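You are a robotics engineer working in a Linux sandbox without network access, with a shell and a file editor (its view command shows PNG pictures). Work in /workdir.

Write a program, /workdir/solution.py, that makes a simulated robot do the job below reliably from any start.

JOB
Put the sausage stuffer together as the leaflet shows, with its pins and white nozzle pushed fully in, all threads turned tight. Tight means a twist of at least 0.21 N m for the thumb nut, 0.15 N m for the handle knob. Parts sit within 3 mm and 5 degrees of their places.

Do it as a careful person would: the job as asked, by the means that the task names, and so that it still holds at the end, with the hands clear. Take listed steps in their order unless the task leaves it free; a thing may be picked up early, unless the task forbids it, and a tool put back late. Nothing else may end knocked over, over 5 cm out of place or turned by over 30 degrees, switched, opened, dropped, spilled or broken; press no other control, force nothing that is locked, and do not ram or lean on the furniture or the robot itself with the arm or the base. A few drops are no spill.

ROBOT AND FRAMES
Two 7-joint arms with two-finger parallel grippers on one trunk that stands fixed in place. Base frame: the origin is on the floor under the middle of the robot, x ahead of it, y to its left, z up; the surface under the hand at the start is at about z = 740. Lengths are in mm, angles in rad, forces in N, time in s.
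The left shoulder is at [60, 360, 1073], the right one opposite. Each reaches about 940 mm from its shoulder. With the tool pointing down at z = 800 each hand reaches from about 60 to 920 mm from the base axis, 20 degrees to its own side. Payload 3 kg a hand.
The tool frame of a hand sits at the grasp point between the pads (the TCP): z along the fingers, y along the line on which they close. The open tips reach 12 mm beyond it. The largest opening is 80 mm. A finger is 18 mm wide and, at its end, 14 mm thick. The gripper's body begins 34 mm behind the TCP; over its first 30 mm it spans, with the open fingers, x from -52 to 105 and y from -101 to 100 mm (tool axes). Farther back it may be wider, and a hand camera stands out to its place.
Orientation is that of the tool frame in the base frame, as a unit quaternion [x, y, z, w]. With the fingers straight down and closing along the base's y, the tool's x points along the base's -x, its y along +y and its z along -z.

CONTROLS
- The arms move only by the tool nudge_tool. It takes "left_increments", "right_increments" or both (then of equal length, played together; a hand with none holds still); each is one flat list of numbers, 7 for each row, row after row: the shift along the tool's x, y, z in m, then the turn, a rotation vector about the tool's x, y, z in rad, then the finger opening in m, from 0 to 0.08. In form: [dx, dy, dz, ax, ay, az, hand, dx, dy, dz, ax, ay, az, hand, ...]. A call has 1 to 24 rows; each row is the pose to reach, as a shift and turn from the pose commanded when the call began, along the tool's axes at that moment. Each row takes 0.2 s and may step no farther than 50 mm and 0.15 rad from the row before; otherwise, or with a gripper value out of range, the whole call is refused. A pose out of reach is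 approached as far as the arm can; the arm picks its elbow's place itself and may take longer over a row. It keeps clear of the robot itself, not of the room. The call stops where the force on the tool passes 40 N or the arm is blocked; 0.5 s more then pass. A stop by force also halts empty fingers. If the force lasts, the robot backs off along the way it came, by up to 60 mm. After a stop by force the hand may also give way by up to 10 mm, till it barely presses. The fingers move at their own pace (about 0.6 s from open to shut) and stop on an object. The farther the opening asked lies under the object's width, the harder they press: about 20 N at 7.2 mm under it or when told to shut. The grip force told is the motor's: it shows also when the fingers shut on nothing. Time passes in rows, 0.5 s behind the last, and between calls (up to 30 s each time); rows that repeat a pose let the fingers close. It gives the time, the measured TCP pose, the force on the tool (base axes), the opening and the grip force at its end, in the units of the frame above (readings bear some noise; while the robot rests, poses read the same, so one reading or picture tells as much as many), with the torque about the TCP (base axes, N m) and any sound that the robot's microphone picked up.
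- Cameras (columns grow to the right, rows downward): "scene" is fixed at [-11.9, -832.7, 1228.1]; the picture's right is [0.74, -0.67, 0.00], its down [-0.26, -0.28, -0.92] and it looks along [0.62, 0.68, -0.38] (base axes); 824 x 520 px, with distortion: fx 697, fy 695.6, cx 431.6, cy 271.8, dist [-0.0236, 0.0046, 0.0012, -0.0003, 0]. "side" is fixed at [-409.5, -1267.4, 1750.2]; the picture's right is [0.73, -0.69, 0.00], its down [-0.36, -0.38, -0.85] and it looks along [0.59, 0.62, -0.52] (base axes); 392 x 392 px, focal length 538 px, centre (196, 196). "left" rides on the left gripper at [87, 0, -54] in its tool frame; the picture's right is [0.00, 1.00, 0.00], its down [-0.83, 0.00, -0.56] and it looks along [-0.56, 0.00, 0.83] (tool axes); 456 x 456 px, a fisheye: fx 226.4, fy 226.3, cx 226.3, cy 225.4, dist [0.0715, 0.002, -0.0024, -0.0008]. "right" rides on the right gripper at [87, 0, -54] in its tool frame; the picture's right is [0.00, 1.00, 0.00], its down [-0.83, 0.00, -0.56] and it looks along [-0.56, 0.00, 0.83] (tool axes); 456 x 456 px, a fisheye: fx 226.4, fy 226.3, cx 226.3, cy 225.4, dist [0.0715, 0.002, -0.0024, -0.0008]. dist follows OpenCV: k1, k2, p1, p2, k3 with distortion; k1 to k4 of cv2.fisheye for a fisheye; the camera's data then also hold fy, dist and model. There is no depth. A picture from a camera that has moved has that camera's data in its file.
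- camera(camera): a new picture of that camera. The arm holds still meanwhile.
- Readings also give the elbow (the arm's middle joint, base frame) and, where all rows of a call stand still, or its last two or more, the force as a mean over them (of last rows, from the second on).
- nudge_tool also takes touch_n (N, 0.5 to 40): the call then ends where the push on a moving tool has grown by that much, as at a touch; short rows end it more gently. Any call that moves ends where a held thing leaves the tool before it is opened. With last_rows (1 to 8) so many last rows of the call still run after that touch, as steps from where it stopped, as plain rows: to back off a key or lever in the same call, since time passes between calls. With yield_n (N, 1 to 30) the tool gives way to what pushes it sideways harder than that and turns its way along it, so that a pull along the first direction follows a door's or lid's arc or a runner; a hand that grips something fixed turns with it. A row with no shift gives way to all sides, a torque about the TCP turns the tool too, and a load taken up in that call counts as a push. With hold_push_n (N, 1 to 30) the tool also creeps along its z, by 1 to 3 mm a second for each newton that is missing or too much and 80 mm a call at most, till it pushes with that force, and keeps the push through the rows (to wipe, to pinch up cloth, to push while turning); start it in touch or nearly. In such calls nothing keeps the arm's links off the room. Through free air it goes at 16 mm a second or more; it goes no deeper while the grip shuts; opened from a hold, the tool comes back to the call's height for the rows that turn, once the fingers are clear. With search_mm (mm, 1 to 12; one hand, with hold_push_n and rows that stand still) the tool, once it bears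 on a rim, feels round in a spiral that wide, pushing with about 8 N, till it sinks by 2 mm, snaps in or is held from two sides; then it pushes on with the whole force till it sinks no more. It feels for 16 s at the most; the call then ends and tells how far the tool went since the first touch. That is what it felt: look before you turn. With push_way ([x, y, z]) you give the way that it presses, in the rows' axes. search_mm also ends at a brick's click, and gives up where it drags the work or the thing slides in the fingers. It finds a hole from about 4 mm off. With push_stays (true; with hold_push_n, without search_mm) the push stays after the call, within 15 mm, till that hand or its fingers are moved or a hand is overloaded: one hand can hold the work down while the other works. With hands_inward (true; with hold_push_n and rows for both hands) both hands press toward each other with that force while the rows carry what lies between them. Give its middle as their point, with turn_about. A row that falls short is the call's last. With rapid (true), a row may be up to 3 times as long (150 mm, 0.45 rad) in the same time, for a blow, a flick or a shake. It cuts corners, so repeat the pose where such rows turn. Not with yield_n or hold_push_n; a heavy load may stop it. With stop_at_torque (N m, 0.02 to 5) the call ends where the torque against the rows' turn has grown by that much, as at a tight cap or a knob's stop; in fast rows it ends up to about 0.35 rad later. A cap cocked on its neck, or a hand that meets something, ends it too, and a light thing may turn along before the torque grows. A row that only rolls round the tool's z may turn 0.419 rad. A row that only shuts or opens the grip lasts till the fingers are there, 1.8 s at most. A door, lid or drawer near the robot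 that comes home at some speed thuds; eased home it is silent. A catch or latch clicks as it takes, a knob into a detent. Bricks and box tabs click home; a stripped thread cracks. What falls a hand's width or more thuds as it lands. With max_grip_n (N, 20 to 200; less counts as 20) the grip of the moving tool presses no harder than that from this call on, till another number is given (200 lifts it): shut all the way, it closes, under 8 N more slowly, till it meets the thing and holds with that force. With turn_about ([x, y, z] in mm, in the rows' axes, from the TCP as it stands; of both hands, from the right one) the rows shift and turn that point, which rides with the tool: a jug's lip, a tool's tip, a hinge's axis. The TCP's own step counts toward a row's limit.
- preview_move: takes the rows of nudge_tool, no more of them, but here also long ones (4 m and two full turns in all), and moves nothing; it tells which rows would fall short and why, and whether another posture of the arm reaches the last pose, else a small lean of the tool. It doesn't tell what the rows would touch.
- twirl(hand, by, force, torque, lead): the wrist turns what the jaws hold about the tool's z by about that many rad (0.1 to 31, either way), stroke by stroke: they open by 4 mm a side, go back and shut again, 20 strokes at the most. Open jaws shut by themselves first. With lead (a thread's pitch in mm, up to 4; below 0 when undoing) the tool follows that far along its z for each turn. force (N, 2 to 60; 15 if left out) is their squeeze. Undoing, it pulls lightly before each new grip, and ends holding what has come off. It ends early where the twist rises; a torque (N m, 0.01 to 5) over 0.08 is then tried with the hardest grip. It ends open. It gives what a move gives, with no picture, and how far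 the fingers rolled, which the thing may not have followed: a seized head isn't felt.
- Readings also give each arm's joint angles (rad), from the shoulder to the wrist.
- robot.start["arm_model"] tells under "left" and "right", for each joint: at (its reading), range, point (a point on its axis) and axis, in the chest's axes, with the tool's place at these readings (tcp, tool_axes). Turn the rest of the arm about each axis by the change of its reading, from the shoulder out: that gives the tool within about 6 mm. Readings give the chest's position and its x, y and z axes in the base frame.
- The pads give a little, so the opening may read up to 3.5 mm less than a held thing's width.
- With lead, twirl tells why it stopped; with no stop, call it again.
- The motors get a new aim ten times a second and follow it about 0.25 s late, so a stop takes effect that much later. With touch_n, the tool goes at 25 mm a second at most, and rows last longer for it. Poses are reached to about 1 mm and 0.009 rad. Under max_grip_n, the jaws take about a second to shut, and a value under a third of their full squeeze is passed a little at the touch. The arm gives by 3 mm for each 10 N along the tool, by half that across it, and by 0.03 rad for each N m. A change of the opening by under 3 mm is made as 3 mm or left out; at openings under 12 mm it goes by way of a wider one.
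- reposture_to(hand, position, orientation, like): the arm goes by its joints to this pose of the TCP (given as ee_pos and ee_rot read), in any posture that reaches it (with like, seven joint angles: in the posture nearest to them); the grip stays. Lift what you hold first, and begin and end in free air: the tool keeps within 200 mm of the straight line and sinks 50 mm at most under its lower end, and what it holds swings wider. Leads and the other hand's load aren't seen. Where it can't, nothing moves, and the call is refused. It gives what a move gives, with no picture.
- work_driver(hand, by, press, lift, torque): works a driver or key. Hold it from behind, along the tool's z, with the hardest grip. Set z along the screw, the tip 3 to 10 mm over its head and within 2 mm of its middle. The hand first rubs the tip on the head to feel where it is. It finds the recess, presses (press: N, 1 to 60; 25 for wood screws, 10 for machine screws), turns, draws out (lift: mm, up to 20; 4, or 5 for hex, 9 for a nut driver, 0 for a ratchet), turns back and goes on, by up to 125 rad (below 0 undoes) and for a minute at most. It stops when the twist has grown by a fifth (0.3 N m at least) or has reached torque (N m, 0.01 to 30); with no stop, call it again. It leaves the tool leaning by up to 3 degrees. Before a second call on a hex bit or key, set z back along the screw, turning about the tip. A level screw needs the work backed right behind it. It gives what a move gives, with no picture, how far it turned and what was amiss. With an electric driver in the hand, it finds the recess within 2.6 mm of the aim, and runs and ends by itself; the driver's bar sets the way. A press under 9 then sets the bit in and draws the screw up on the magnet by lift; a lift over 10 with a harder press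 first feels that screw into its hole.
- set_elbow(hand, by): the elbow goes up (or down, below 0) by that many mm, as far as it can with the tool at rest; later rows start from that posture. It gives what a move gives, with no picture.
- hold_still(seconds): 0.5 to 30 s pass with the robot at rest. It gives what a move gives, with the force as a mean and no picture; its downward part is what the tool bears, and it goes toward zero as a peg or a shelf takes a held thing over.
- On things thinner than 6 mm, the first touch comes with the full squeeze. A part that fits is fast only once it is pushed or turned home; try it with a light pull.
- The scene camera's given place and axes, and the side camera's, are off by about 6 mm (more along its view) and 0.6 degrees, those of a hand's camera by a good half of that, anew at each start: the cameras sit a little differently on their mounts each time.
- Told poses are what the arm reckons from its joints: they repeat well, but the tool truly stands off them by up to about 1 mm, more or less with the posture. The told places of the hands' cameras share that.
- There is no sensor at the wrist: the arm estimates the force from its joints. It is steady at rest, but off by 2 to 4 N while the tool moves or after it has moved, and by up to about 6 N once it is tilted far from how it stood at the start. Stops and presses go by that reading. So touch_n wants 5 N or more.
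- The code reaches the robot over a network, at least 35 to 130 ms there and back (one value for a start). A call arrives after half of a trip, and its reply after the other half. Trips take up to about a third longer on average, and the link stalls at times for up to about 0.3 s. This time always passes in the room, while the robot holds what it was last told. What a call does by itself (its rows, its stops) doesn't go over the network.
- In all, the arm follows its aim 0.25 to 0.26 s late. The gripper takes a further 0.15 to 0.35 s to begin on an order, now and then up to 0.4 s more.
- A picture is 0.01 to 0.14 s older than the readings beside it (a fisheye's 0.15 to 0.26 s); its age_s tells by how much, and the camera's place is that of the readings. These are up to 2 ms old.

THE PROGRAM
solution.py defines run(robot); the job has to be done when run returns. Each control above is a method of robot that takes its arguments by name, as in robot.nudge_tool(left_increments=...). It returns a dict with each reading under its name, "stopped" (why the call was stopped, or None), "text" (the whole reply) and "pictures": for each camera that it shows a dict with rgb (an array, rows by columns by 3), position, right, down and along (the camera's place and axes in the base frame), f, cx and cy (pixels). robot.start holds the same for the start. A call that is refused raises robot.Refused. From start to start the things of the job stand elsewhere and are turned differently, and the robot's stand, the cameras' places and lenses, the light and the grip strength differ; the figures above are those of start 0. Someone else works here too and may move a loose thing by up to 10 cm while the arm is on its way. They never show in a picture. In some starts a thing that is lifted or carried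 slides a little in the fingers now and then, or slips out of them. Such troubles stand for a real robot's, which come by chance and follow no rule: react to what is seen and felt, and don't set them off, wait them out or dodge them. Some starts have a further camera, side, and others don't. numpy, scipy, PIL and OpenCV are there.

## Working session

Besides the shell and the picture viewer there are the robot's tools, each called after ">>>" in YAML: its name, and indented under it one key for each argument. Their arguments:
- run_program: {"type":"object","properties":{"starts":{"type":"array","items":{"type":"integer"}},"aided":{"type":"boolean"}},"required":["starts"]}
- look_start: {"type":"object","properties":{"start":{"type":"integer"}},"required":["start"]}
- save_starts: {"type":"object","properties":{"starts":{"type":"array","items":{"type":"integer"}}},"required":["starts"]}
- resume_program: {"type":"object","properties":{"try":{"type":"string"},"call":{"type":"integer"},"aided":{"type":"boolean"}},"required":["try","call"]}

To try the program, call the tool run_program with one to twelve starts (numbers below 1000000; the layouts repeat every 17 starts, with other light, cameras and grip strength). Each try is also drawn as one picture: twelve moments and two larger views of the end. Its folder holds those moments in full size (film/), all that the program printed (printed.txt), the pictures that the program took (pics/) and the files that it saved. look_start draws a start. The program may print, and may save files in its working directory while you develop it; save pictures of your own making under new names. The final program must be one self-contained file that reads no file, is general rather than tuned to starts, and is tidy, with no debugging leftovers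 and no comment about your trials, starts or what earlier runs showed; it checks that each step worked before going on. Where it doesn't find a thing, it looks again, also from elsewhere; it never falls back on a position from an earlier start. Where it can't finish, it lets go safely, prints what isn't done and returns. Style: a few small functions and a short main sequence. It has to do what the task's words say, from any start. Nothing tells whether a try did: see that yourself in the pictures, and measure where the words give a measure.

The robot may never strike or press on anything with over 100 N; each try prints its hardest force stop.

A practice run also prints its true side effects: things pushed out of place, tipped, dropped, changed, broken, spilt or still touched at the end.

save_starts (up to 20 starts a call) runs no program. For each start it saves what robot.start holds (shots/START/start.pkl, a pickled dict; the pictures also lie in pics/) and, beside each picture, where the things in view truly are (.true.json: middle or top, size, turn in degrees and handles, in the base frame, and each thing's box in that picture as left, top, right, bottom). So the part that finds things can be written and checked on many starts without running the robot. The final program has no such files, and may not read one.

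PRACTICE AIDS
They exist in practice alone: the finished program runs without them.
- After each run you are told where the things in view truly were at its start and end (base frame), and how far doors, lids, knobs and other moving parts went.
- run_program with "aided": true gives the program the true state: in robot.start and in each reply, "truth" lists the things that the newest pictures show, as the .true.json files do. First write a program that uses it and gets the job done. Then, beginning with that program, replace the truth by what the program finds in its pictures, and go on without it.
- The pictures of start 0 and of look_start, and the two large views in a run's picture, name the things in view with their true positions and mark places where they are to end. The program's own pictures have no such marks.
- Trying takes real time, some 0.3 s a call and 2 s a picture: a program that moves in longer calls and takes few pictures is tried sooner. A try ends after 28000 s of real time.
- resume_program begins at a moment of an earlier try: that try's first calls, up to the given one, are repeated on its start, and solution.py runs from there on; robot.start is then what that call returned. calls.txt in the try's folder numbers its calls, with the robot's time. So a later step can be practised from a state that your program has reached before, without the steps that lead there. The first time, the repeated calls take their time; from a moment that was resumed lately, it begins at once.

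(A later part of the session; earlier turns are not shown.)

```bash
cd /workdir && export OMP_NUM_THREADS=1 && python v/knob.py runs/072_start* 2>&1 | cut -c1-200; for s in 75 76 77 78 79 80 81 82 83 84 85 86; do echo "== $s"; grep -h "twist True\|twist False" runs/072_start$s/log.txt | cut -c1-230; done; cat v/knob.py
```

```text
072_start75 ['10 strokes 8.1s OK |  -0.4 free F [-0.9 2.4 -1.4] ;  0.2 free F [-1.8 -0.9 0.6]'] 806 TRUE handle [ 0.9 0.9 218.0] y-179 t0 z210.0;
072_start76 ['14 strokes 8.0s OK |  -0.9 free F [ 1.2 -3.1 -1.4] ;  0.4 free F [-1.0 -1.9 1.2]'] 946 TRUE handle [ -0.9 0.0 218.0] y1 t0 z210.0;
072_start77 ['10 strokes 8.0s OK |  -0.6 free F [ 0.3 0.6 -0.6] ;  0.6 free F [ 1.1 2.4 -0.6]'] 730 TRUE handle [ -1.1 0.3 218.0] y179 t0 z210.0;
072_start78 ['9 strokes 8.1s OK |  -1.0 free F [ 1.6 -2.9 2.6] ;  -0.2 free F [ 1.4 -0.1 2.2]'] 1131 TRUE handle [ -0.1 -0.4 218.0] y-180 t0 z210.0;
072_start79 ['9 strokes 8.1s OK |  0.5 free F [ 0.0 -1.1 2.4] ;  -0.6 free F [0.9 0.1 1.0]'] 703 TRUE handle [ -1.3 0.3 218.0] y-180 t0 z210.0;
072_start80 ['9 strokes 8.1s OK |  -0.4 free F [-0.9 -1.1 -2.8] ;  0.3 free F [ 0.2 -0.8 0.6]'] 838 TRUE handle [ -0.1 1.0 218.0] y-1 t0 z210.0;
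072_start81 ['9 strokes 8.2s OK |  0.6 free F [-2.7 -3.8 -3.1] ;  -0.0 free F [-0.9 0.5 3.5]'] 739 TRUE handle [ 1.9 0.1 218.0] y-179 t0 z210.0;
072_start82 ['11 strokes 6.7s OK |  0.1 free F [ 2.1 1.2 -0.6] ;  0.2 free F [-0.5 -0.3 1.4]'] 767 TRUE handle [ 0.3 -0.0 218.0] y0 t0 z210.0;
072_start83 ['9 strokes 8.2s OK |  -0.5 free F [ 1.9 -1.0 1.4] ;  -0.2 free F [0.1 1.3 1.1]'] 677 TRUE handle [ 2.6 1.9 218.0] y0 t0 z210.0;
072_start84 ['9 strokes 8.1s OK |  -0.5 free F [-1.1 -0.3 2.8] ;  -0.5 free F [ 0.9 1.9 -0.3]'] 878 TRUE handle [ 0.9 2.0 218.0] y-180 t0 z210.0;
072_start85 ['9 strokes 8.1s OK |  -0.2 free F [-0.7 -6.0 -4.6] ;  -0.6 free F [1.4 1.8 1.0]'] 689 TRUE handle [ 1.0 1.0 218.0] y-179 t0 z210.0;
072_start86 ['9 strokes 8.2s OK |  -0.2 free F [ 2.6 -0.6 -1.0] ;  0.1 free F [-0.5 0.5 -0.8]'] 736 TRUE handle [ -0.8 3.0 218.0] y0 t0 z210.0;
== 75
677   twist True need 0.07 [(-0.09, 40.1), (0.07, 29.2), (0.06, 29.2), (0.27, 29.2)]
771   twist True need 0.06 [(-0.43, 40.1), (0.01, 29.2), (0.15, 29.2), (0.16, 29.2)]
892   twist True need -0.03 [(-0.29, 39.5), (-0.03, 25.4), (0.0, 25.4)]
== 76
659   twist True need 0.53 [(0.01, 40.1), (0.55, 31.2), (0.58, 31.2)]
912   twist True need 0.52 [(0.1, 40.1), (0.34, 29.1), (0.46, 29.1), (0.58, 29.1), (0.7, 29.1)]
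1048   twist True need 0.40 [(0.19, 41.0), (0.79, 26.4), (0.83, 27.0)]
== 77
582   twist True need 0.33 [(0.03, 40.0), (0.42, 29.2), (0.4, 29.2)]
661   twist True need 0.36 [(-0.07, 40.0), (0.17, 29.2), (0.5, 29.0), (0.58, 29.0)]
830   twist True need 0.27 [(-0.12, 38.8), (0.38, 27.2), (0.15, 27.2), (0.16, 27.2), (0.11, 26.8), (-0.05, 26.2), (-0.17, 25.6), (0.55, 25.6)]
== 78
562   twist True need 0.46 [(0.03, 39.9), (0.7, 29.0), (0.73, 29.0)]
1095   twist True need 0.56 [(0.16, 40.2), (0.57, 29.0), (0.5, 29.0), (0.7, 29.0)]
1215   twist True need 0.54 [(0.14, 41.6), (0.82, 26.9), (0.68, 27.3)]
== 79
577   twist True need 0.48 [(0.1, 40.0), (0.32, 30.8), (0.22, 30.1), (0.09, 29.3), (0.41, 29.2), (0.55, 29.2), (0.68, 29.2)]
668   twist True need 0.39 [(-0.02, 40.1), (0.32, 29.2), (0.55, 29.2), (0.5, 29.2)]
785   twist True need 0.51 [(0.12, 40.3), (0.71, 25.4), (0.88, 25.4)]
== 80
708   twist True need 0.46 [(0.09, 40.0), (0.37, 30.9), (0.29, 30.4), (-0.0, 29.6), (0.5, 29.1), (0.52, 29.1)]
783   twist True need 0.47 [(0.15, 40.1), (0.35, 29.2), (0.27, 29.1), (0.3, 29.1), (0.55, 29.1), (0.61, 29.1)]
939   twist True need 0.36 [(0.05, 39.3), (0.43, 25.3), (0.62, 25.3)]
== 81
615   twist True need 0.40 [(0.07, 40.1), (0.6, 29.2), (0.56, 29.2)]
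704   twist True need 0.39 [(0.05, 39.9), (0.36, 29.2), (0.42, 29.2), (0.67, 29.2)]
841   twist True need 0.28 [(-0.04, 40.5), (0.5, 26.0), (0.65, 26.9)]
== 82
663   twist True need 0.48 [(0.15, 40.2), (0.44, 29.1), (0.43, 29.1), (0.58, 29.1), (0.64, 29.1)]
734   twist True need 0.49 [(0.23, 40.2), (0.65, 29.1), (0.59, 29.1)]
878   twist True need 0.35 [(0.07, 40.6), (0.56, 25.8), (0.47, 26.6)]
== 83
534   twist True need 0.39 [(-0.02, 40.3), (0.51, 29.3), (0.47, 29.6)]
643   twist True need 0.24 [(-0.14, 40.3), (0.14, 29.3), (0.35, 29.3), (0.31, 29.3)]
763   twist True need 0.35 [(0.05, 39.0), (0.08, 26.8), (-0.03, 26.0), (0.17, 25.6), (0.31, 25.6), (0.38, 25.6), (0.52, 25.6)]
== 84
753   twist True need 0.29 [(-0.2, 40.2), (0.28, 29.2), (0.37, 29.2), (0.47, 29.2)]
843   twist True need 0.48 [(0.2, 40.2), (0.55, 29.2), (0.66, 29.2)]
963   twist True need 0.22 [(-0.03, 41.8), (0.32, 27.0), (0.27, 27.2)]
== 85
584   twist True need 0.11 [(-0.1, 40.0), (0.02, 29.1), (0.06, 29.1), (0.29, 29.1), (0.23, 29.1)]
656   twist True need 0.01 [(-0.24, 40.0), (0.19, 29.1), (0.16, 29.1)]
773   twist True need 0.29 [(-0.06, 39.4), (0.25, 25.4), (0.2, 25.4), (0.27, 25.4), (0.54, 25.4), (0.43, 25.4)]
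== 86
609   twist True need 0.34 [(-0.17, 40.3), (0.44, 29.3), (0.5, 29.3)]
703   twist True need 0.30 [(-0.05, 40.2), (0.36, 31.2), (0.18, 31.5), (0.19, 31.4), (0.03, 31.0), (-0.02, 30.6), (-0.12, 29.9), (0.18, 29.3), (0.51, 29.3)]
818   twist True need 0.24 [(0.01, 40.6), (0.23, 25.6), (0.27, 25.6), (0.38, 25.6)]
import sys,re,glob
for d in sys.argv[1:]:
    L=open(d+'/log.txt').read().split('\n'); C=[l.split() for l in open(d+'/calls.txt')]
    tw=[(int(c[0]),float(c[1])) for c in C if c[-1]=='twirl']; T={int(c[0]):float(c[1]) for c in C}
    out=[]
    for i,l in enumerate(L):
        if l.endswith('  steady'):
            n=int(l.split()[0])
            e=next((m for m in L[i:] if 'Setback' in m or 'twist True' in m or 'WATCH' in m),None)
            m=int(e.split()[0]); k=[t for t in tw if n<t[0]<=m]
            dur=sum(T[a]-T[a-1] for a,_ in k)/max(len(k),1)
            pre=[x for x in L[max(0,i-8):i+3] if 'feel' in x][-2:]
            out.append('%d strokes %.1fs %s | %s'%(len(k),dur,'OK' if 'twist True' in e else 'FAIL',' ; '.join(re.sub(r'\s+',' ',p.split('feel left')[1]) for p in pre)))
    hd=[l for l in L if 'TRUE handle' in l]
    print(d[5:],out, re.sub(r'\s+',' ',hd[-1]) if hd else '')
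```

```bash
cd /workdir && for s in 75 76 77 78 79 80 81 82 83 84 85 86; do echo "== $s"; tail -22 runs/072_start$s/log.txt | grep "TRUE\|pressed\|feel\|END" | cut -c1-200; done
```

```text
== 75
897   TRUE knob [  0.7  -0.1 238.0] y98 t0 z226.0;
908   feel left 7.5 touch F [ 4.4  3.1 -1.7]
909   pressed
909   TRUE pin [-87.7 -11.9  40.0] y0 t9 z29.0; pin [ 89.0 -11.6  40.0] y0 t9 z29.0;
917   feel left 8.6 touch F [ 2.1 -0.4  0.7]
918   pressed
918   TRUE pin [-87.7 -11.9  40.0] y0 t9 z29.0; pin [ 89.2 -10.6  40.0] y0 t9 z29.0;
925   TRUE barrel [  1.2 -14.4  73.0] y0 t0 z16.0; white nozzle [   2.3 -106.0   37.0] y175 t94 z14.0;
927   feel left 0.6 free F [-2.5 -0.2  1.9]
929   feel left 5.0 touch F [-0.6 -0.9  1.1]
935   TRUE barrel [  0.2 -14.2  73.0] y2 t0 z16.0; white nozzle [   1.7 -103.8   37.0] y167 t94 z15.0;
938 END t 2094/3407 cpu 223 mem 217
== 76
1065   feel left 6.0 touch F [-6.0 -2.5  2.5]
1066   pressed
1066   TRUE pin [-88.3 -11.9  40.0] y0 t9 z29.0; pin [ 87.8 -11.1  40.0] y2 t9 z29.0;
1072   feel left 8.4 touch F [-6.9 -1.4 -0.4]
1073   pressed
1073   TRUE pin [-88.3 -11.9  40.0] y0 t9 z29.0; pin [ 88.8 -11.1  40.0] y2 t9 z29.0;
1076   TRUE barrel [ -0.4 -15.0  73.0] y0 t0 z16.0; white nozzle [   1.5 -105.1   37.0] y174 t94 z14.0;
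1078   feel left -0.8 free F [-2.2 -1.6  0.8]
1080   feel left 5.2 touch F [-2.1 -2.5  0.8]
1086   TRUE barrel [ -0.3 -14.0  73.0] y0 t0 z16.0; white nozzle [   1.5 -104.1   37.0] y173 t94 z14.0;
1088   feel left -0.6 free F [-3.1  2.1 -0.9]
1090   feel left 5.0 touch F [-2.9  0.9 -1.1]
1096   TRUE barrel [ -0.3 -14.0  73.0] y0 t0 z16.0; white nozzle [   0.5 -103.1   37.0] y172 t94 z14.0;
1098 END t 2284/4106 cpu 218 mem 217
== 77
835   TRUE knob [ -1.3  -0.6 238.0] y-101 t0 z226.0;
847   feel left 5.9 touch F [-3.3 -0.5  0.6]
848   pressed
848   TRUE pin [-88.3 -10.8  40.0] y0 t10 z29.0; pin [ 87.2 -12.3  40.0] y1 t9 z29.0;
854   feel left 8.6 touch F [-1.9  0.5  1.1]
855   pressed
855   TRUE pin [-88.3 -10.8  40.0] y0 t9 z29.0; pin [ 87.2 -12.3  40.0] y0 t9 z29.0;
858   TRUE barrel [ -1.1 -14.0  73.0] y-1 t0 z16.0; white nozzle [  -0.8 -104.0   38.0] y176 t93 z15.0;
860   feel left 0.4 free F [ 0.8  0.0 -1.0]
862   feel left 6.8 touch F [-0.4  0.4 -0.8]
868   TRUE barrel [ -0.1 -14.2  73.0] y0 t0 z16.0; white nozzle [  -0.6 -103.0   38.0] y176 t92 z16.0;
870 END t 1936/3456 cpu 243 mem 217
== 78
1220   TRUE knob [ -1.7  -1.5 238.0] y123 t0 z226.0;
1232   feel left 6.7 touch F [ 4.9 -1.8  1.7]
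1233   pressed
1233   TRUE pin [ 88.4 -11.7  40.0] y-1 t9 z29.0; pin [-87.5 -11.5  40.0] y1 t9 z29.0;
1241   feel left 6.2 touch F [ 6.5 -4.9  0.8]
1242   pressed
1242   TRUE pin [ 87.8 -10.9  40.0] y0 t9 z29.0; pin [-87.5 -11.5  40.0] y1 t9 z29.0;
1248   TRUE barrel [ -0.6 -15.4  73.0] y1 t0 z16.0; white nozzle [   0.1 -105.3   37.0] y167 t94 z14.0;
1250   feel left 0.0 free F [ 1.8 -1.1  2.4]
1252   feel left 4.1 free F [10.6 -4.8  1.7]
1258   TRUE barrel [ -0.3 -14.0  73.0] y1 t0 z16.0; white nozzle [   1.7 -104.1   38.0] y177 t92 z15.0;
1261 END t 2635/4540 cpu 394 mem 267
== 79
790   TRUE knob [ -0.2   1.1 238.0] y59 t0 z226.0;
800   feel left 6.3 touch F [-3.2  1.3  0.9]
801   pressed
801   TRUE pin [-88.1 -10.3  40.0] y-1 t9 z29.0; pin [ 87.9 -11.8  40.0] y1 t9 z29.0;
808   feel left 7.5 touch F [-2.7  0.8  1.4]
809   pressed
809   TRUE pin [-88.1 -10.3  40.0] y-1 t9 z29.0; pin [ 87.9 -11.8  40.0] y0 t9 z29.0;
812   TRUE barrel [ -1.6 -13.9  73.0] y0 t0 z16.0; white nozzle [  -1.7 -104.0   37.0] y167 t94 z14.0;
814   feel left 0.1 free F [ 1.6 -0.5  0.0]
816   feel left 5.5 touch F [-0.2 -0.1  0.1]
822   TRUE barrel [ -0.6 -14.0  73.0] y0 t0 z16.0; white nozzle [  -0.5 -103.1   37.0] y168 t94 z14.0;
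825 END t 1833/3259 cpu 181 mem 217
== 80
957   pressed
957   TRUE pin [ 87.1 -11.5  40.0] y1 t9 z29.0; pin [-87.9 -10.5  40.0] y0 t9 z29.0;
964   feel left 6.7 touch F [-2.5  0.0  1.2]
965   pressed
965   TRUE pin [ 87.1 -10.5  40.0] y0 t9 z29.0; pin [-87.9 -10.5  40.0] y0 t9 z29.0;
968   TRUE barrel [ -0.8 -15.0  73.0] y0 t0 z16.0; white nozzle [  -0.2 -105.0   37.0] y168 t94 z14.0;
970   feel left -0.4 free F [ 1.7 -0.1  1.1]
972   feel left 6.7 touch F [ 1.4 -0.8  0.8]
978   TRUE barrel [  0.2 -13.0  73.0] y-1 t0 z16.0; white nozzle [  -1.3 -103.0   37.0] y167 t94 z14.0;
980   feel left 0.3 free F [1.3 1.1 0.2]
982   feel left 5.6 touch F [ 0.4 -0.2  0.3]
988   TRUE barrel [ -0.8 -13.0  73.0] y-1 t0 z16.0; white nozzle [  -1.3 -103.0   37.0] y168 t94 z14.0;
991 END t 2076/3909 cpu 326 mem 217
== 81
858   feel left 5.9 touch F [-4.3 -0.9  0.3]
859   pressed
859   TRUE pin [ 88.3 -10.9  40.0] y-1 t9 z29.0; pin [-86.8 -12.0  40.0] y1 t9 z29.0;
866   feel left 10.5 touch F [-3.0  1.0  2.4]
867   pressed
867   TRUE pin [ 88.3 -10.9  40.0] y0 t9 z29.0; pin [-86.8 -12.0  40.0] y1 t9 z29.0;
870   TRUE barrel [  0.4 -15.0  73.0] y0 t0 z16.0; white nozzle [   0.6 -106.0   37.0] y12 t94 z13.0;
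872   feel left -0.7 free F [-1.0  0.6  3.7]
874   feel left 6.4 touch F [-0.4  0.3  2.1]
880   TRUE barrel [  0.3 -14.0  73.0] y1 t0 z16.0; white nozzle [   1.5 -104.0   37.0] y12 t94 z14.0;
882   feel left -0.1 free F [0.8 0.4 3.6]
884   feel left 6.5 touch F [ 1.3 -0.1  2.0]
890   TRUE barrel [  0.3 -14.0  73.0] y1 t0 z16.0; white nozzle [   1.5 -104.0   37.0] y12 t94 z14.0;
892 END t 1977/3484 cpu 185 mem 217
== 82
894   feel left 8.8 touch F [-1.1 -2.1 -0.3]
895   pressed
895   TRUE pin [ 87.7 -11.7  40.0] y1 t9 z29.0; pin [-88.0 -11.4  40.0] y-1 t9 z29.0;
900   feel left 7.0 touch F [-2.5  0.8  0.5]
901   pressed
901   TRUE pin [ 87.7 -11.7  40.0] y0 t9 z29.0; pin [-88.0 -11.4  40.0] y-1 t9 z29.0;
904   TRUE barrel [  0.1 -14.0  73.0] y0 t0 z16.0; white nozzle [  -0.7 -103.3   38.0] y3 t93 z15.0;
906   feel left -0.4 free F [-3.6  1.4  2.0]
908   feel left 7.9 touch F [-2.9  1.4  1.8]
914   TRUE barrel [  0.2 -13.1  73.0] y0 t0 z16.0; white nozzle [  -0.7 -103.3   38.0] y4 t92 z15.0;
916   feel left -0.1 free F [-2.3  1.8  1.7]
918   feel left 6.5 touch F [-1.9  0.7  3.5]
924   TRUE barrel [  0.2 -13.1  73.0] y0 t0 z16.0; white nozzle [   0.3 -103.4   38.0] y4 t92 z15.0;
927 END t 2025/3621 cpu 197 mem 217
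== 83
797   feel left -0.4 free F [1.8 0.7 1.4]
799   feel left 8.0 touch F [0.4 0.5 0.6]
805   TRUE barrel [  0.4 -13.2  73.0] y0 t0 z16.0; white nozzle [   0.7 -103.2   37.0] y13 t94 z14.0;
807   feel left -0.2 free F [0.6 0.2 0.9]
809   feel left 8.7 touch F [0.2 0.0 0.4]
815   TRUE barrel [  0.4 -13.2  73.0] y0 t0 z16.0; white nozzle [   0.7 -103.2   37.0] y13 t94 z14.0;
817   feel left -1.2 free F [-0.2  1.1  1.1]
819   feel left 9.5 touch F [-0.6  1.1  1.3]
825   TRUE barrel [  0.4 -13.2  73.0] y0 t0 z16.0; white nozzle [   0.7 -103.2   37.0] y13 t94 z14.0;
827   feel left -0.3 free F [0.2 0.8 1.7]
829   feel left 8.8 touch F [0.7 0.2 0.5]
835   TRUE barrel [  0.4 -13.2  73.0] y0 t0 z16.0; white nozzle [   0.7 -103.2   37.0] y13 t94 z14.0;
837 END t 1854/3177 cpu 188 mem 217
== 84
968   TRUE knob [  0.9   2.0 238.0] y-147 t0 z226.0;
978   feel left 5.9 touch F [-2.6  1.0 -0.3]
979   pressed
979   TRUE pin [-87.9 -11.5  40.0] y0 t9 z29.0; pin [ 88.1 -11.5  40.0] y-180 t177 z30.0;
986   feel left 6.5 touch F [-2.6 -1.3  4.0]
987   pressed
987   TRUE pin [-87.9 -11.5  40.0] y0 t9 z29.0; pin [ 88.1 -10.5  40.0] y-180 t176 z30.0;
990   TRUE barrel [  0.2 -14.0  73.0] y-1 t0 z16.0; white nozzle [   0.7 -103.0   38.0] y175 t93 z14.0;
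992   feel left -0.0 free F [ 0.8 -1.2  2.9]
994   feel left 8.4 touch F [ 0.5 -1.6  2.8]
1000   TRUE barrel [  0.2 -14.0  73.0] y-1 t0 z16.0; white nozzle [  -1.3 -103.0   38.0] y174 t93 z15.0;
1003 END t 2132/3436 cpu 211 mem 217
== 85
778   TRUE knob [  0.0   1.0 238.0] y-1 t0 z226.0;
789   feel left 6.7 touch F [-2.9  1.8  1.2]
790   pressed
790   TRUE pin [-88.0 -11.0  40.0] y-1 t9 z29.0; pin [ 89.0 -12.0  40.0] y1 t9 z29.0;
798   feel left 7.7 touch F [-3.5 -5.7 -0.9]
799   pressed
799   TRUE pin [-88.0 -11.0  40.0] y-1 t9 z29.0; pin [ 88.0 -11.0  40.0] y0 t9 z29.0;
803   TRUE barrel [  0.0 -14.0  73.0] y-1 t0 z16.0; white nozzle [  -0.0 -104.0   38.0] y175 t93 z15.0;
805   feel left 0.7 free F [ 0.4 -2.3 -2.9]
807   feel left 7.9 touch F [ 0.1 -4.1 -2.8]
813   TRUE barrel [  0.0 -14.0  73.0] y-1 t0 z16.0; white nozzle [  -0.0 -103.0   38.0] y175 t93 z15.0;
815 END t 1775/3201 cpu 250 mem 217
== 86
823   TRUE knob [ -0.8   2.0 238.0] y-132 t0 z226.0;
834   feel left 7.0 touch F [-2.7  2.7 -2.3]
835   pressed
835   TRUE pin [-88.3 -10.9  40.0] y-1 t10 z29.0; pin [ 87.8 -11.1  40.0] y-1 t9 z29.0;
843   feel left 8.3 touch F [1.2 1.6 3.0]
844   pressed
844   TRUE pin [-88.3 -10.9  40.0] y-1 t9 z29.0; pin [ 86.8 -11.0  40.0] y0 t9 z29.0;
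847   TRUE barrel [ -0.3 -13.0  73.0] y0 t0 z16.0; white nozzle [   0.5 -103.1   38.0] y175 t93 z14.0;
849   feel left -0.4 free F [3.8 0.1 1.1]
851   feel left 5.5 touch F [4.4 0.6 2.0]
857   TRUE barrel [ -0.3 -13.0  73.0] y0 t0 z16.0; white nozzle [   0.5 -103.1   38.0] y174 t93 z15.0;
860 END t 1916/3417 cpu 191 mem 217
```

```bash
cd /workdir && for s in 75 80; do echo "== $s"; n=$(grep -n "Setback" runs/072_start$s/log.txt | head -1 | cut -d: -f1); sed -n "$((n-32)),$((n+8))p" runs/072_start$s/log.txt | cut -c1-190; done
```

```text
== 75
182   stuffer [-0.1 -0.4  0.1 -0.0] agr 0.51/1009
186   feel left 3.2 free F [-0.3 -0.1  4.0]
190   stuffer [-0.4  0.4 -0.2  0.0] agr 0.57/1380
190   stuffer [ 0.2 -0.1  0.1 -0.2] agr 0.59/1403 column [-0.2 -0.3  0.3 -0.1 -0.0 -0.6] agr 0.71/254 col 0.06
190   TRUE column [ 88.6   1.2 104.0] y-180 t0 z16.0; column [-87.9  -0.2 104.0] y-180 t0 z16.0;
190 STEP 3 pin
190 PLAN pin to [462.0 175.0] right from [489.0 124.0] grip 3 cost 11 t 340/575
195   locate pin [-1.9  0.0  1.8 -0.0] agr 0.59/129 col 0.80 true-est [-2.0  1.0  0.0] yaw -179.0 tilt 0
198   locate pin [ 0.7  0.0 -0.1  0.0] agr 0.54/227 col 0.77 true-est [-1.0  1.0  0.0] yaw -179.0 tilt 0
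200   feel left -0.2 free F [ 0.1 -0.3 -0.8]
202   take True width 17.2
205   held [-0.0  0.3 -1.2 -0.0 -0.0  0.0] agr 0.53/210 col 0.24 true-est [-0.0 -1.0 -1.0] yaw 60.0 tilt 0
207   feel left 3.3 touch F [-0.8  1.2  0.9]
209 PLAN pin SEAT right from [462.0 175.0] grip 0 cost 7 t 378/611
213   locate pin [-0.9  0.0  1.0  0.0] agr 0.69/112 col 0.82 true-est [-1.0  1.0  0.0] yaw 60.0 tilt 0
216   locate pin [-0.5  0.0 -0.9 -0.0] agr 0.79/121 col 0.67 true-est [-0.0  1.0  0.0] yaw 60.0 tilt 0
218   feel left -0.2 free F [-0.5  0.7 -0.4]
220   take True width 17.2
224   held [-0.6  0.5 -0.4 -0.0 -0.0 -0.0] agr 0.47/107 col 0.46 true-est [-0.0  1.0 -0.0] yaw 101.0 tilt 24
224   stuffer [-0.5 -2.9  0.2  0.2] agr 0.58/1118
227   held [-0.8 -0.5 -0.2  0.0  0.0  0.0] agr 0.69/117 col 0.25 true-est [ 0.0 -0.0 -0.0] yaw 101.0 tilt 0
227   stuffer [-0.2  0.3  0.4 -0.1] agr 0.54/930
230   held [-0.9 -0.3 -0.8  0.0  0.0  0.0] agr 0.67/118 col 0.27 true-est [ 0.0  1.0 -1.0] yaw 101.0 tilt 0
230   stuffer [-0.0  0.1  0.3 -0.0] agr 0.56/933
234   feel left 27.5 touch F [-0.8 -0.4 -0.4]
236   held [-0.5 -0.7 -0.5  0.0  0.0  0.0] agr 0.66/114 col 0.25 true-est [ 0.0 -0.0 -1.0] yaw 101.0 tilt 0
236   stuffer [ 0.1 -0.1 -0.1  0.0] agr 0.53/940
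241   feel left 27.3 touch F [-1.0  0.6 -1.5]
246   feel left 26.8 touch F [-1.8 -0.1 -0.3]
248   held [-0.8 -0.6 -0.5  0.0  0.1  0.0] agr 0.64/114 col 0.24 true-est [ 0.0  0.0 -1.0] yaw 101.0 tilt 0
248   stuffer [-0.3  1.2 -0.1 -0.5] agr 0.54/943
253   feel left 27.4 touch F [-0.3  0.4 -1.3]
255 >>> Setback: the pin does not go in
261   held [-0.3  0.2 -0.7 -0.0 -0.0  0.0] agr 0.58/99 col 0.65 true-est [-0.0  0.0 -1.0] yaw -30.0 tilt 0
263   feel left 2.6 free F [-0.7  0.2  2.5]
277   examine pin True at [461.6 175.3 748.0] tip 90 fill 0.56 agr 0.49/450 col 0.52 true-est [0.0 1.0 0.0] yaw -30.0 tilt 0
279    ELBOW [220.0, 408.2, 1354.1] [679.7, 329.4, 1251.4]
279   unwind left
315   examine pin True at [460.5 176.4 748.0] tip 90 fill 0.58 agr 0.46/453 col 0.53 true-est [ 1.0 -0.0  0.0] yaw -30.0 tilt 0
315 SURVEY done t 557/808 [ 1.7  1.0 -1.9 -0.1  0.0  0.1] [ 2.7  1.0 -3.3 -0.1 -0.2 -0.1]
315 STEP 3 pin
== 80
325   feel left 20.1 touch F [ 0.8  0.7 -2.8]
327   held [-0.6  2.3 -1.1 -0.5  1.0  2.0] agr 0.63/641 col 0.48 true-est [ 2.0 -1.0 -1.0] yaw -82.0 tilt 1
327   stuffer [ 0.2  0.2 -0.3 -0.0] agr 0.64/1212
332   feel left 20.7 touch F [ 0.8  0.3 -3.5]
337   feel left 21.0 touch F [ 0.9  0.7 -3.3]
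339   held [ 0.3  2.3 -1.2 -0.4  1.1  0.7] agr 0.62/634 col 0.54 true-est [ 1.0 -1.0 -1.0] yaw -79.0 tilt 0
339   stuffer [-0.1  0.2 -0.2  0.0] agr 0.67/1252
344   feel left 21.1 touch F [ 0.9  0.6 -3.0]
349   feel left 21.0 touch F [ 0.7  0.2 -2.9]
351   held [-1.6  0.3  0.8  0.6  0.6  1.5] agr 0.41/674 col 0.45 true-est [-1.0 -3.0  1.0] yaw -80.0 tilt 1
351   stuffer [0.0 0.0 0.2 0.0] agr 0.66/1263
356   feel left 18.7 touch F [ 1.0  0.7 -3.8]
361   feel left 18.7 touch F [ 0.8  0.7 -3.8]
363   held [-1.8  0.7  0.7  0.5  1.0  2.4] agr 0.41/651 col 0.51 true-est [-0.0 -3.0  1.0] yaw -79.0 tilt 2
363   stuffer [ 0.1 -0.1  0.1 -0.1] agr 0.65/1242
368   feel left 18.5 touch F [ 0.7  0.7 -3.8]
373   feel left 19.1 touch F [ 0.6  0.2 -3.0]
375   held [-1.6  0.2  0.3  0.6  0.9  1.3] agr 0.45/664 col 0.46 true-est [-1.0 -3.0  1.0] yaw -78.0 tilt 2
375   stuffer [ 0.0 -0.0  0.1  0.1] agr 0.61/1233
380   feel left 17.9 touch F [ 0.8  0.4 -2.6]
385   feel left 18.1 touch F [ 0.1 -0.1 -3.7]
387   held SLID [-1.4  2.5 -2.0 -0.4  2.4  3.2] [ 0.0  0.0 -0.0  0.0 -0.0  0.0] agr 0.62/616 col 0.50 true-est [ 2.0 -2.0 -1.0] yaw -80.0 tilt 2
387   stuffer [ 0.0 -0.1 -0.1 -0.1] agr 0.61/1235
392   feel left 21.3 touch F [ 0.6  0.3 -4.4]
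397   feel left 22.0 touch F [ 0.6  0.4 -4.3]
399   held [ 1.4  0.1 -0.3 -0.2  0.1 -2.3] agr 0.61/609 col 0.47 true-est [ 2.0 -0.0 -1.0] yaw -78.0 tilt 0
399   stuffer [-0.1 -0.1 -0.1  0.1] agr 0.63/1212
404   feel left 20.5 touch F [ 0.9 -0.2 -2.4]
409   feel left 20.8 touch F [ 0.2  0.5 -2.5]
411   held [-0.7 -0.1  0.1 -0.3  0.4  0.5] agr 0.59/618 col 0.51 true-est [ 2.0 -1.0 -1.0] yaw -80.0 tilt 1
411   stuffer [-0.3 -0.0 -0.2 -0.2] agr 0.61/1282
416   feel left 21.9 touch F [ 0.8  0.0 -2.9]
418 >>> Setback: the barrel does not go in
426   held [-1.7 -0.5  0.6  0.7  0.1  0.2] agr 0.51/618 col 0.55 true-est [-4.0  1.0 -1.0] yaw 164.0 tilt 0
428   feel left 2.7 touch F [ 0.6 -0.1 -2.0]
441   examine barrel True at [ 509.2 -586.6  797.5] tip 0 fill 0.71 agr 0.41/1306 col 0.62 true-est [-3.0  1.0 -0.0] yaw 163.0 tilt 0
444   unwind right
482   examine barrel True at [ 507.2 -585.1  797.5] tip 0 fill 0.70 agr 0.42/1311 col 0.62 true-est [-1.0 -1.0 -0.0] yaw 163.0 tilt 0
482 SURVEY done t 770/1267 [0.7 4.4 1.9 0.1 0.2 0.2] [ 2.5  3.9 -4.3 -0.1  0.4  0.3]
482 STEP 5 barrel
482 PLAN barrel SEAT right from [ 503.0 -599.0] grip 12 cost 1 t 770/1269
```

```bash
cd /workdir && grep -n "STEP 5" runs/072_start80/log.txt | head -1; awk '/STEP 5 barrel/{c++} c==1' runs/072_start80/log.txt | head -22 | cut -c1-190; echo ...; awk '/STEP 5 barrel/{c++} c==2' runs/072_start80/log.txt | head -22 | cut -c1-190; ls runs/072_start80 | grep "^o03[0-2]"
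```

```text
127:288 STEP 5 barrel
288 STEP 5 barrel
288 PLAN barrel SEAT right from [ 694.0 -438.0] grip 0 cost 0 t 454/679
291   locate barrel [-1.5 -1.8  0.0 -8.4] agr 0.72/337 col 0.57 true-est [-3.0  4.0 -1.0] yaw 109.0 tilt 0
294   locate barrel [-0.3  0.3  0.0  0.0] agr 0.60/501 col 0.57 true-est [-2.0  5.0 -1.0] yaw 109.0 tilt 0
296   feel left -0.1 free F [ 0.8 -0.1 -0.4]
298   take True width 3.6
303   held [ 1.2  2.5 -1.2 -0.3 -0.3 -0.9] agr 0.67/634 col 0.44 true-est [ 2.0 -0.0 -1.0] yaw -80.0 tilt 1
303   stuffer [ 3.3 -1.5 -0.7 -0.0] agr 0.65/1276
306   held [ 0.6  2.1 -1.3 -0.3 -0.3  0.0] agr 0.65/633 col 0.47 true-est [ 2.0 -1.0 -1.0] yaw -81.0 tilt 0
306   stuffer [-0.4  0.3  0.3 -0.1] agr 0.65/1265
309   held [ 2.9  2.0 -1.2 -0.2 -0.4 -2.9] agr 0.64/630 col 0.47 true-est [ 1.0 -0.0 -1.0] yaw -81.0 tilt 0
309   stuffer [ 0.0 -0.1 -0.2  0.1] agr 0.64/1225
313   feel left 17.3 touch F [ 0.4  2.1 -2.9]
315   held [ 2.0  2.3 -1.1 -0.4 -0.6 -1.6] agr 0.63/638 col 0.35 true-est [ 2.0 -0.0 -1.0] yaw -83.0 tilt 1
315   stuffer [ 0.0 -0.3  0.2 -0.0] agr 0.60/1287
320   feel left 20.0 touch F [ 0.1  1.4 -1.7]
325   feel left 20.1 touch F [ 0.8  0.7 -2.8]
327   held [-0.6  2.3 -1.1 -0.5  1.0  2.0] agr 0.63/641 col 0.48 true-est [ 2.0 -1.0 -1.0] yaw -82.0 tilt 1
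327   stuffer [ 0.2  0.2 -0.3 -0.0] agr 0.64/1212
332   feel left 20.7 touch F [ 0.8  0.3 -3.5]
337   feel left 21.0 touch F [ 0.9  0.7 -3.3]
339   held [ 0.3  2.3 -1.2 -0.4  1.1  0.7] agr 0.62/634 col 0.54 true-est [ 1.0 -1.0 -1.0] yaw -79.0 tilt 0
...
482 STEP 5 barrel
482 PLAN barrel SEAT right from [ 503.0 -599.0] grip 12 cost 1 t 770/1269
483   unwind right
487   locate barrel [-0.6  1.8  0.0 -1.2] agr 0.76/398 col 0.45 true-est [-1.0  1.0 -0.0] yaw 163.0 tilt 0
490   locate barrel [-0.1  0.0  0.0  0.2] agr 0.63/598 col 0.26 true-est [-2.0  1.0 -0.0] yaw 163.0 tilt 0
492   feel left 0.4 free F [ 0.8 -0.4  0.4]
494   take True width 3.9
498   held [ 2.1  1.5 -1.1 -0.5  0.4 -3.3] agr 0.69/751 col 0.49 true-est [ 1.0  0.0 -1.0] yaw -88.0 tilt 1
498   stuffer [ 0.0 -1.5  0.5  0.1] agr 0.68/1512
501   held [ 1.9  1.0 -0.8 -0.5  0.5 -3.4] agr 0.70/751 col 0.44 true-est [ 1.0  0.0 -1.0] yaw -91.0 tilt 0
501   stuffer [-0.3  0.5 -0.4 -0.0] agr 0.62/1640
504   held [ 1.8  1.0 -0.9 -0.4  0.5 -3.4] agr 0.70/751 col 0.43 true-est [ 0.0  0.0 -1.0] yaw -91.0 tilt 0
504   stuffer [-0.1  0.3  0.2 -0.0] agr 0.63/1560
508   feel left 3.5 touch F [ 0.9 -0.1 -2.1]
512   stuffer [ 0.2 -0.4 -0.3  0.1] agr 0.63/2322
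512   stuffer [-0.0 -0.0  0.1  0.0] agr 0.64/2322 barrel [ 0.3  0.4  0.4 -0.2 -0.1  0.0] agr 0.76/589 col 0.06
512   TRUE barrel [  0.2 -14.0  73.0] y0 t0 z16.0;
512 STEP 6 white nozzle
512 PLAN white nozzle SEAT right from [641.0 137.0] grip 0 cost 2 t 850/1344
515   locate white nozzle [-1.4  0.6  1.3 -0.0] agr 0.71/255 col 0.76 true-est [1.0 3.0 0.0] yaw -65.0 tilt 90
518   locate white nozzle [ 0.5  0.1 -1.0 -0.0] agr 0.58/326 col 0.42 true-est [0.0 2.0 0.0] yaw -65.0 tilt 90
520   feel left -0.4 free F [ 0.9 -0.8  0.0]
o0303_heldbarrel.jpg
o0303_stuffer.jpg
o0306_heldbarrel.jpg
o0306_stuffer.jpg
o0309_heldbarrel.jpg
o0309_stuffer.jpg
o0315_heldbarrel.jpg
o0315_stuffer.jpg
o0327_heldbarrel.jpg
o0327_stuffer.jpg
```

```bash
cd /workdir && awk '/STEP 11 nut/{c++} c>=1' runs/072_start78/log.txt | grep -v "stuffer\|feel left 6\.\|ELBOW" | head -90 | cut -c1-200
```

```text
565 STEP 11 nut
565 PLAN nut SEAT right from [ 757.0 -525.0] grip 0 cost 3 t 1114/1593
569   locate nut [ 0.4 -0.7  0.0 -0.0] agr 0.59/87 col 0.84 true-est [-0.0  1.0  0.0] yaw -15.0 tilt 0
572   locate nut [ 0.6 -0.0  0.0  0.0] agr 0.43/117 col 0.83 true-est [-1.0  1.0  0.0] yaw -15.0 tilt 0
574   feel left -0.4 free F [ 1.3 -1.0  1.4]
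576   take True width 31.8
580   held SLID [  5.5  -0.0  -1.1  -0.0 -24.0  -0.0] [-0.0  0.0  0.0 -0.0  0.0  0.0] agr 0.52/170 col 0.48 true-est [ 1.0  4.0 -1.0] yaw 24.0 tilt 0
583   held [ 0.1 -0.0  0.1  0.0  0.0  0.0] agr 0.47/170 col 0.54 true-est [ 1.0  4.0 -2.0] yaw 22.0 tilt 24
586   held [0.1 0.0 0.1 0.0 0.0 0.0] agr 0.42/170 col 0.53 true-est [ 1.0  3.0 -2.0] yaw 22.0 tilt 24
592   held [-0.1  0.4 -0.3  0.0 -0.0  0.0] agr 0.41/170 col 0.51 true-est [ 1.0  3.0 -3.0] yaw 22.0 tilt 24
602   feel left 8.9 touch F [3.6 0.1 1.0]
604   held [ 0.0  0.1 -0.2  0.0  0.0  0.0] agr 0.42/170 col 0.52 true-est [ 1.0  3.0 -2.0] yaw 22.0 tilt 24
616   held [ 0.2  0.4  0.1  0.0 -0.0  0.0] agr 0.39/170 col 0.50 true-est [ 1.0  4.0 -3.0] yaw 22.0 tilt 24
621   TRUE nut [ 91.4   1.4 197.0] y-89 t24 z179.0; nut [-87.7  -0.7 189.0] y0 t0 z178.0;
621 >>> Setback: the nut is not in its place
622    !! nudge_tool right hand out of reach, approached as far as the arm can: row 1 (row 1: the arm is stretched; short by 16.0 mm and 0.0 rad) | right joints allow a turn about the tool's z of: [1.
650   unwind left
661   on seat nut False [-0.1 -0.1  3.8 -0.0 -0.0  0.0] agr 0.27/453 col 0.55 true-est [0.0 4.0 5.0] yaw -34.0 tilt 24
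661   search nut False [650.6  43.2 921.0] up 1.00 agr 0.27/350 col 0.59 true-est [0.0 4.0 5.0] yaw -34.0 tilt 24
671   examine nut True at [652.2  42.9 935.4] tip 21 fill 0.83 agr 0.31/439 col 0.63 true-est [-1.0  4.0  2.0] yaw -34.0 tilt 24
671 SURVEY done t 1300/1881 [-0.3  1.8  0.5 -0.3 -0.2 -0.2] [-2.2  3.1  0.4  0.0  0.1 -0.2]
671 STEP 11 nut
671 PLAN nut to [ 434.0 -275.0] right from [651.0  39.0] grip 2 cost 9 t 1300/1883
675   locate nut [2.9 3.9 1.8 0.4] agr 0.59/92 col 0.70 true-est [-1.0 -1.0  2.0] yaw -34.0 tilt 24
678   locate nut [ 0.3 -0.5 -0.0 -0.2] agr 0.21/215 col 0.57 true-est [-2.0 -1.0  2.0] yaw -34.0 tilt 24
678   take None width 53.9
678 >>> Setback: the nut is no longer where it was
705   search nut False [650.7  43.5 925.3] up 0.93 agr 0.47/375 col 0.68 true-est [-1.0 -0.0  2.0] yaw -34.0 tilt 24
715   examine nut True at [650.7  46.2 937.7] tip 50 fill 0.81 agr 0.26/460 col 0.60 true-est [ 0.0  1.0 -1.0] yaw -34.0 tilt 24
715 SURVEY done t 1395/1983 [-0.4  1.7  0.4 -0.2 -0.2 -0.2] [-2.5  3.4  0.6  0.0  0.1 -0.2]
715 STEP 11 nut
715 PLAN nut to [ 434.0 -275.0] right from [645.0  52.0] grip 4 cost 12 t 1395/1986
720   locate nut [ 4.2 -2.3 -4.7 -0.2] agr 0.50/87 col 0.70 true-est [ 3.0 -5.0 -1.0] yaw -34.0 tilt 24
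723   locate nut [-0.0 -0.0  0.0  0.1] agr 0.43/110 col 0.46 true-est [ 3.0 -5.0 -1.0] yaw -34.0 tilt 24
725   feel left -0.8 free F [4.3 1.3 2.6]
727   take True width 31.8
732   held [ 0.6 -0.3  0.6  0.0 -0.0 -0.0] agr 0.26/106 col 0.42 true-est [-3.0  2.0  5.0] yaw -155.0 tilt 63
734   feel left 1.4 free F [ 2.2 -0.9  2.8]
746   examine nut True at [ 428.0 -270.7  753.8] tip 51 fill 0.78 agr 0.50/345 col 0.48 true-est [-0.0 -0.0 -1.0] yaw -165.0 tilt 51
746 PLAN nut SEAT right from [ 420.0 -268.0] grip 0 cost 13 t 1477/2056
750   locate nut [ 0.2 -1.1  0.2 -1.6] agr 0.61/125 col 0.46 true-est [ 0.0  1.0 -1.0] yaw -165.0 tilt 51
753   locate nut [-0.4 -0.1 -0.5 -0.0] agr 0.48/134 col 0.39 true-est [ 1.0  1.0 -1.0] yaw -165.0 tilt 51
755   feel left -1.0 free F [ 3.4 -1.3  3.0]
757   take True width 29.7
762   held [-1.0 -0.1 -0.5 -0.0  0.0 -0.0] agr 0.41/141 col 0.66 true-est [-0.0 -0.0 -1.0] yaw -57.0 tilt 1
765   held [ 0.0 -0.3 -1.0 -0.0 -0.0 -0.0] agr 0.37/141 col 0.62 true-est [-1.0  1.0 -1.0] yaw -57.0 tilt 1
768   held [-1.0 -0.2 -1.0  0.0 -0.0 -0.0] agr 0.44/141 col 0.60 true-est [-1.0 -0.0 -1.0] yaw -57.0 tilt 1
772   feel left 11.2 touch F [ 2.4 -2.3  0.0]
774   held [-0.9 -0.5 -1.2  0.0 -0.0 -0.0] agr 0.42/173 col 0.60 true-est [-0.0 -0.0 -1.0] yaw -57.0 tilt 1
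779   feel left 11.2 touch F [ 3.1 -1.5 -0.1]
784   feel left 11.3 touch F [ 2.4 -2.3  1.7]
786   held [-0.5 -0.0 -1.2  0.0 -0.0 -0.0] agr 0.40/158 col 0.59 true-est [-1.0  0.0 -1.0] yaw -56.0 tilt 1
791   feel left 11.4 touch F [ 1.2 -2.4  0.1]
796   feel left 10.4 touch F [3.5 0.5 1.6]
798   held [-0.8  0.0 -0.9  0.0 -0.0  0.0] agr 0.40/138 col 0.59 true-est [-1.0 -0.0 -1.0] yaw -58.0 tilt 0
803   feel left 10.8 touch F [ 2.5 -1.6  1.8]
808   feel left 10.9 touch F [ 2.6 -0.9  0.0]
810   held [-0.4 -0.1 -1.0  0.0 -0.0 -0.0] agr 0.40/141 col 0.58 true-est [-0.0  0.0 -1.0] yaw -57.0 tilt 0
815   feel left 11.5 touch F [ 2.0 -1.0  0.6]
820   feel left 9.0 touch F [ 2.5 -1.8  2.0]
822   held [-0.9 -0.0 -1.0  0.0 -0.0 -0.0] agr 0.42/138 col 0.61 true-est [-0.0 -1.0 -1.0] yaw -56.0 tilt 0
827   feel left 11.3 touch F [ 2.2 -2.6  2.5]
832   feel left 11.2 touch F [ 1.8 -2.2  0.6]
834   held [-0.6 -0.2 -1.0  0.0 -0.0 -0.0] agr 0.40/141 col 0.58 true-est [-0.0  0.0 -1.0] yaw -57.0 tilt 0
839   feel left 9.7 touch F [ 2.2 -1.8  1.6]
844   feel left 11.4 touch F [ 1.1 -0.1  0.7]
846   held [-0.5 -0.1 -1.1  0.0 -0.0 -0.0] agr 0.40/159 col 0.57 true-est [-0.0 -0.0 -1.0] yaw -57.0 tilt 0
851   feel left 11.4 touch F [ 1.3 -0.5  1.9]
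856   feel left 11.3 touch F [ 1.1 -1.2  2.3]
858   held [-0.6 -0.0 -1.2 -0.0 -0.0 -0.0] agr 0.38/158 col 0.59 true-est [-1.0  0.0 -1.0] yaw -58.0 tilt 0
863   feel left 11.3 touch F [3.1 0.2 1.5]
868   feel left 10.0 touch F [ 2.7 -1.8  1.3]
870   held [-0.7  0.1 -1.0  0.0 -0.0  0.0] agr 0.41/141 col 0.61 true-est [-1.0 -0.0 -1.0] yaw -59.0 tilt 1
875   feel left 11.3 touch F [ 2.4 -0.5  0.8]
877 >>> Setback: the nut does not go in
882   held [-1.3  0.1 -0.5 -0.0  0.0  0.0] agr 0.42/141 col 0.55 true-est [-1.0 -1.0  0.0] yaw -97.0 tilt 0
884   feel left 2.5 touch F [ 1.2 -1.7  1.3]
896   examine nut True at [ 432.9 -199.9  750.8] tip 0 fill 0.80 agr 0.30/380 col 0.47 true-est [ 0.0 -1.0  0.0] yaw -97.0 tilt 0
936   examine nut True at [ 432.4 -199.6  750.8] tip 0 fill 0.82 agr 0.33/381 col 0.48 true-est [ 1.0 -1.0  0.0] yaw -97.0 tilt 0
936 SURVEY done t 1768/2656 [-0.5  1.4 -0.3 -0.3 -0.2 -0.2] [-1.8  2.8  0.0 -0.0  0.0 -0.3]
936 STEP 11 nut
936 PLAN nut SEAT left from [ 432.0 -200.0] grip 0 cost 2 t 1768/2658
938   unwind right
943   locate nut [-0.7  0.4  0.0  0.0] agr 0.56/87 col 0.74 true-est [ 0.0 -2.0  0.0] yaw -97.0 tilt 0
946   locate nut [ 0.4 -0.1  0.0  0.0] agr 0.44/175 col 0.61 true-est [ 0.0 -2.0  0.0] yaw -97.0 tilt 0
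948   feel left -0.4 free F [ 1.2  0.0 -1.1]
950   take True width 31.8
954   held [ 0.2  0.3 -0.4 -0.0 -0.0  0.0] agr 0.39/195 col 0.50 true-est [-0.0 -2.0 -1.0] yaw -84.0 tilt 1
957   held [ 0.5  0.4 -1.0 -0.0 -0.0  0.0] agr 0.36/195 col 0.52 true-est [-0.0 -2.0 -1.0] yaw -83.0 tilt 1
960   held [ 0.2  0.2 -0.9 -0.0 -0.0  0.0] agr 0.39/195 col 0.52 true-est [-0.0 -2.0 -0.0] yaw -83.0 tilt 1
```

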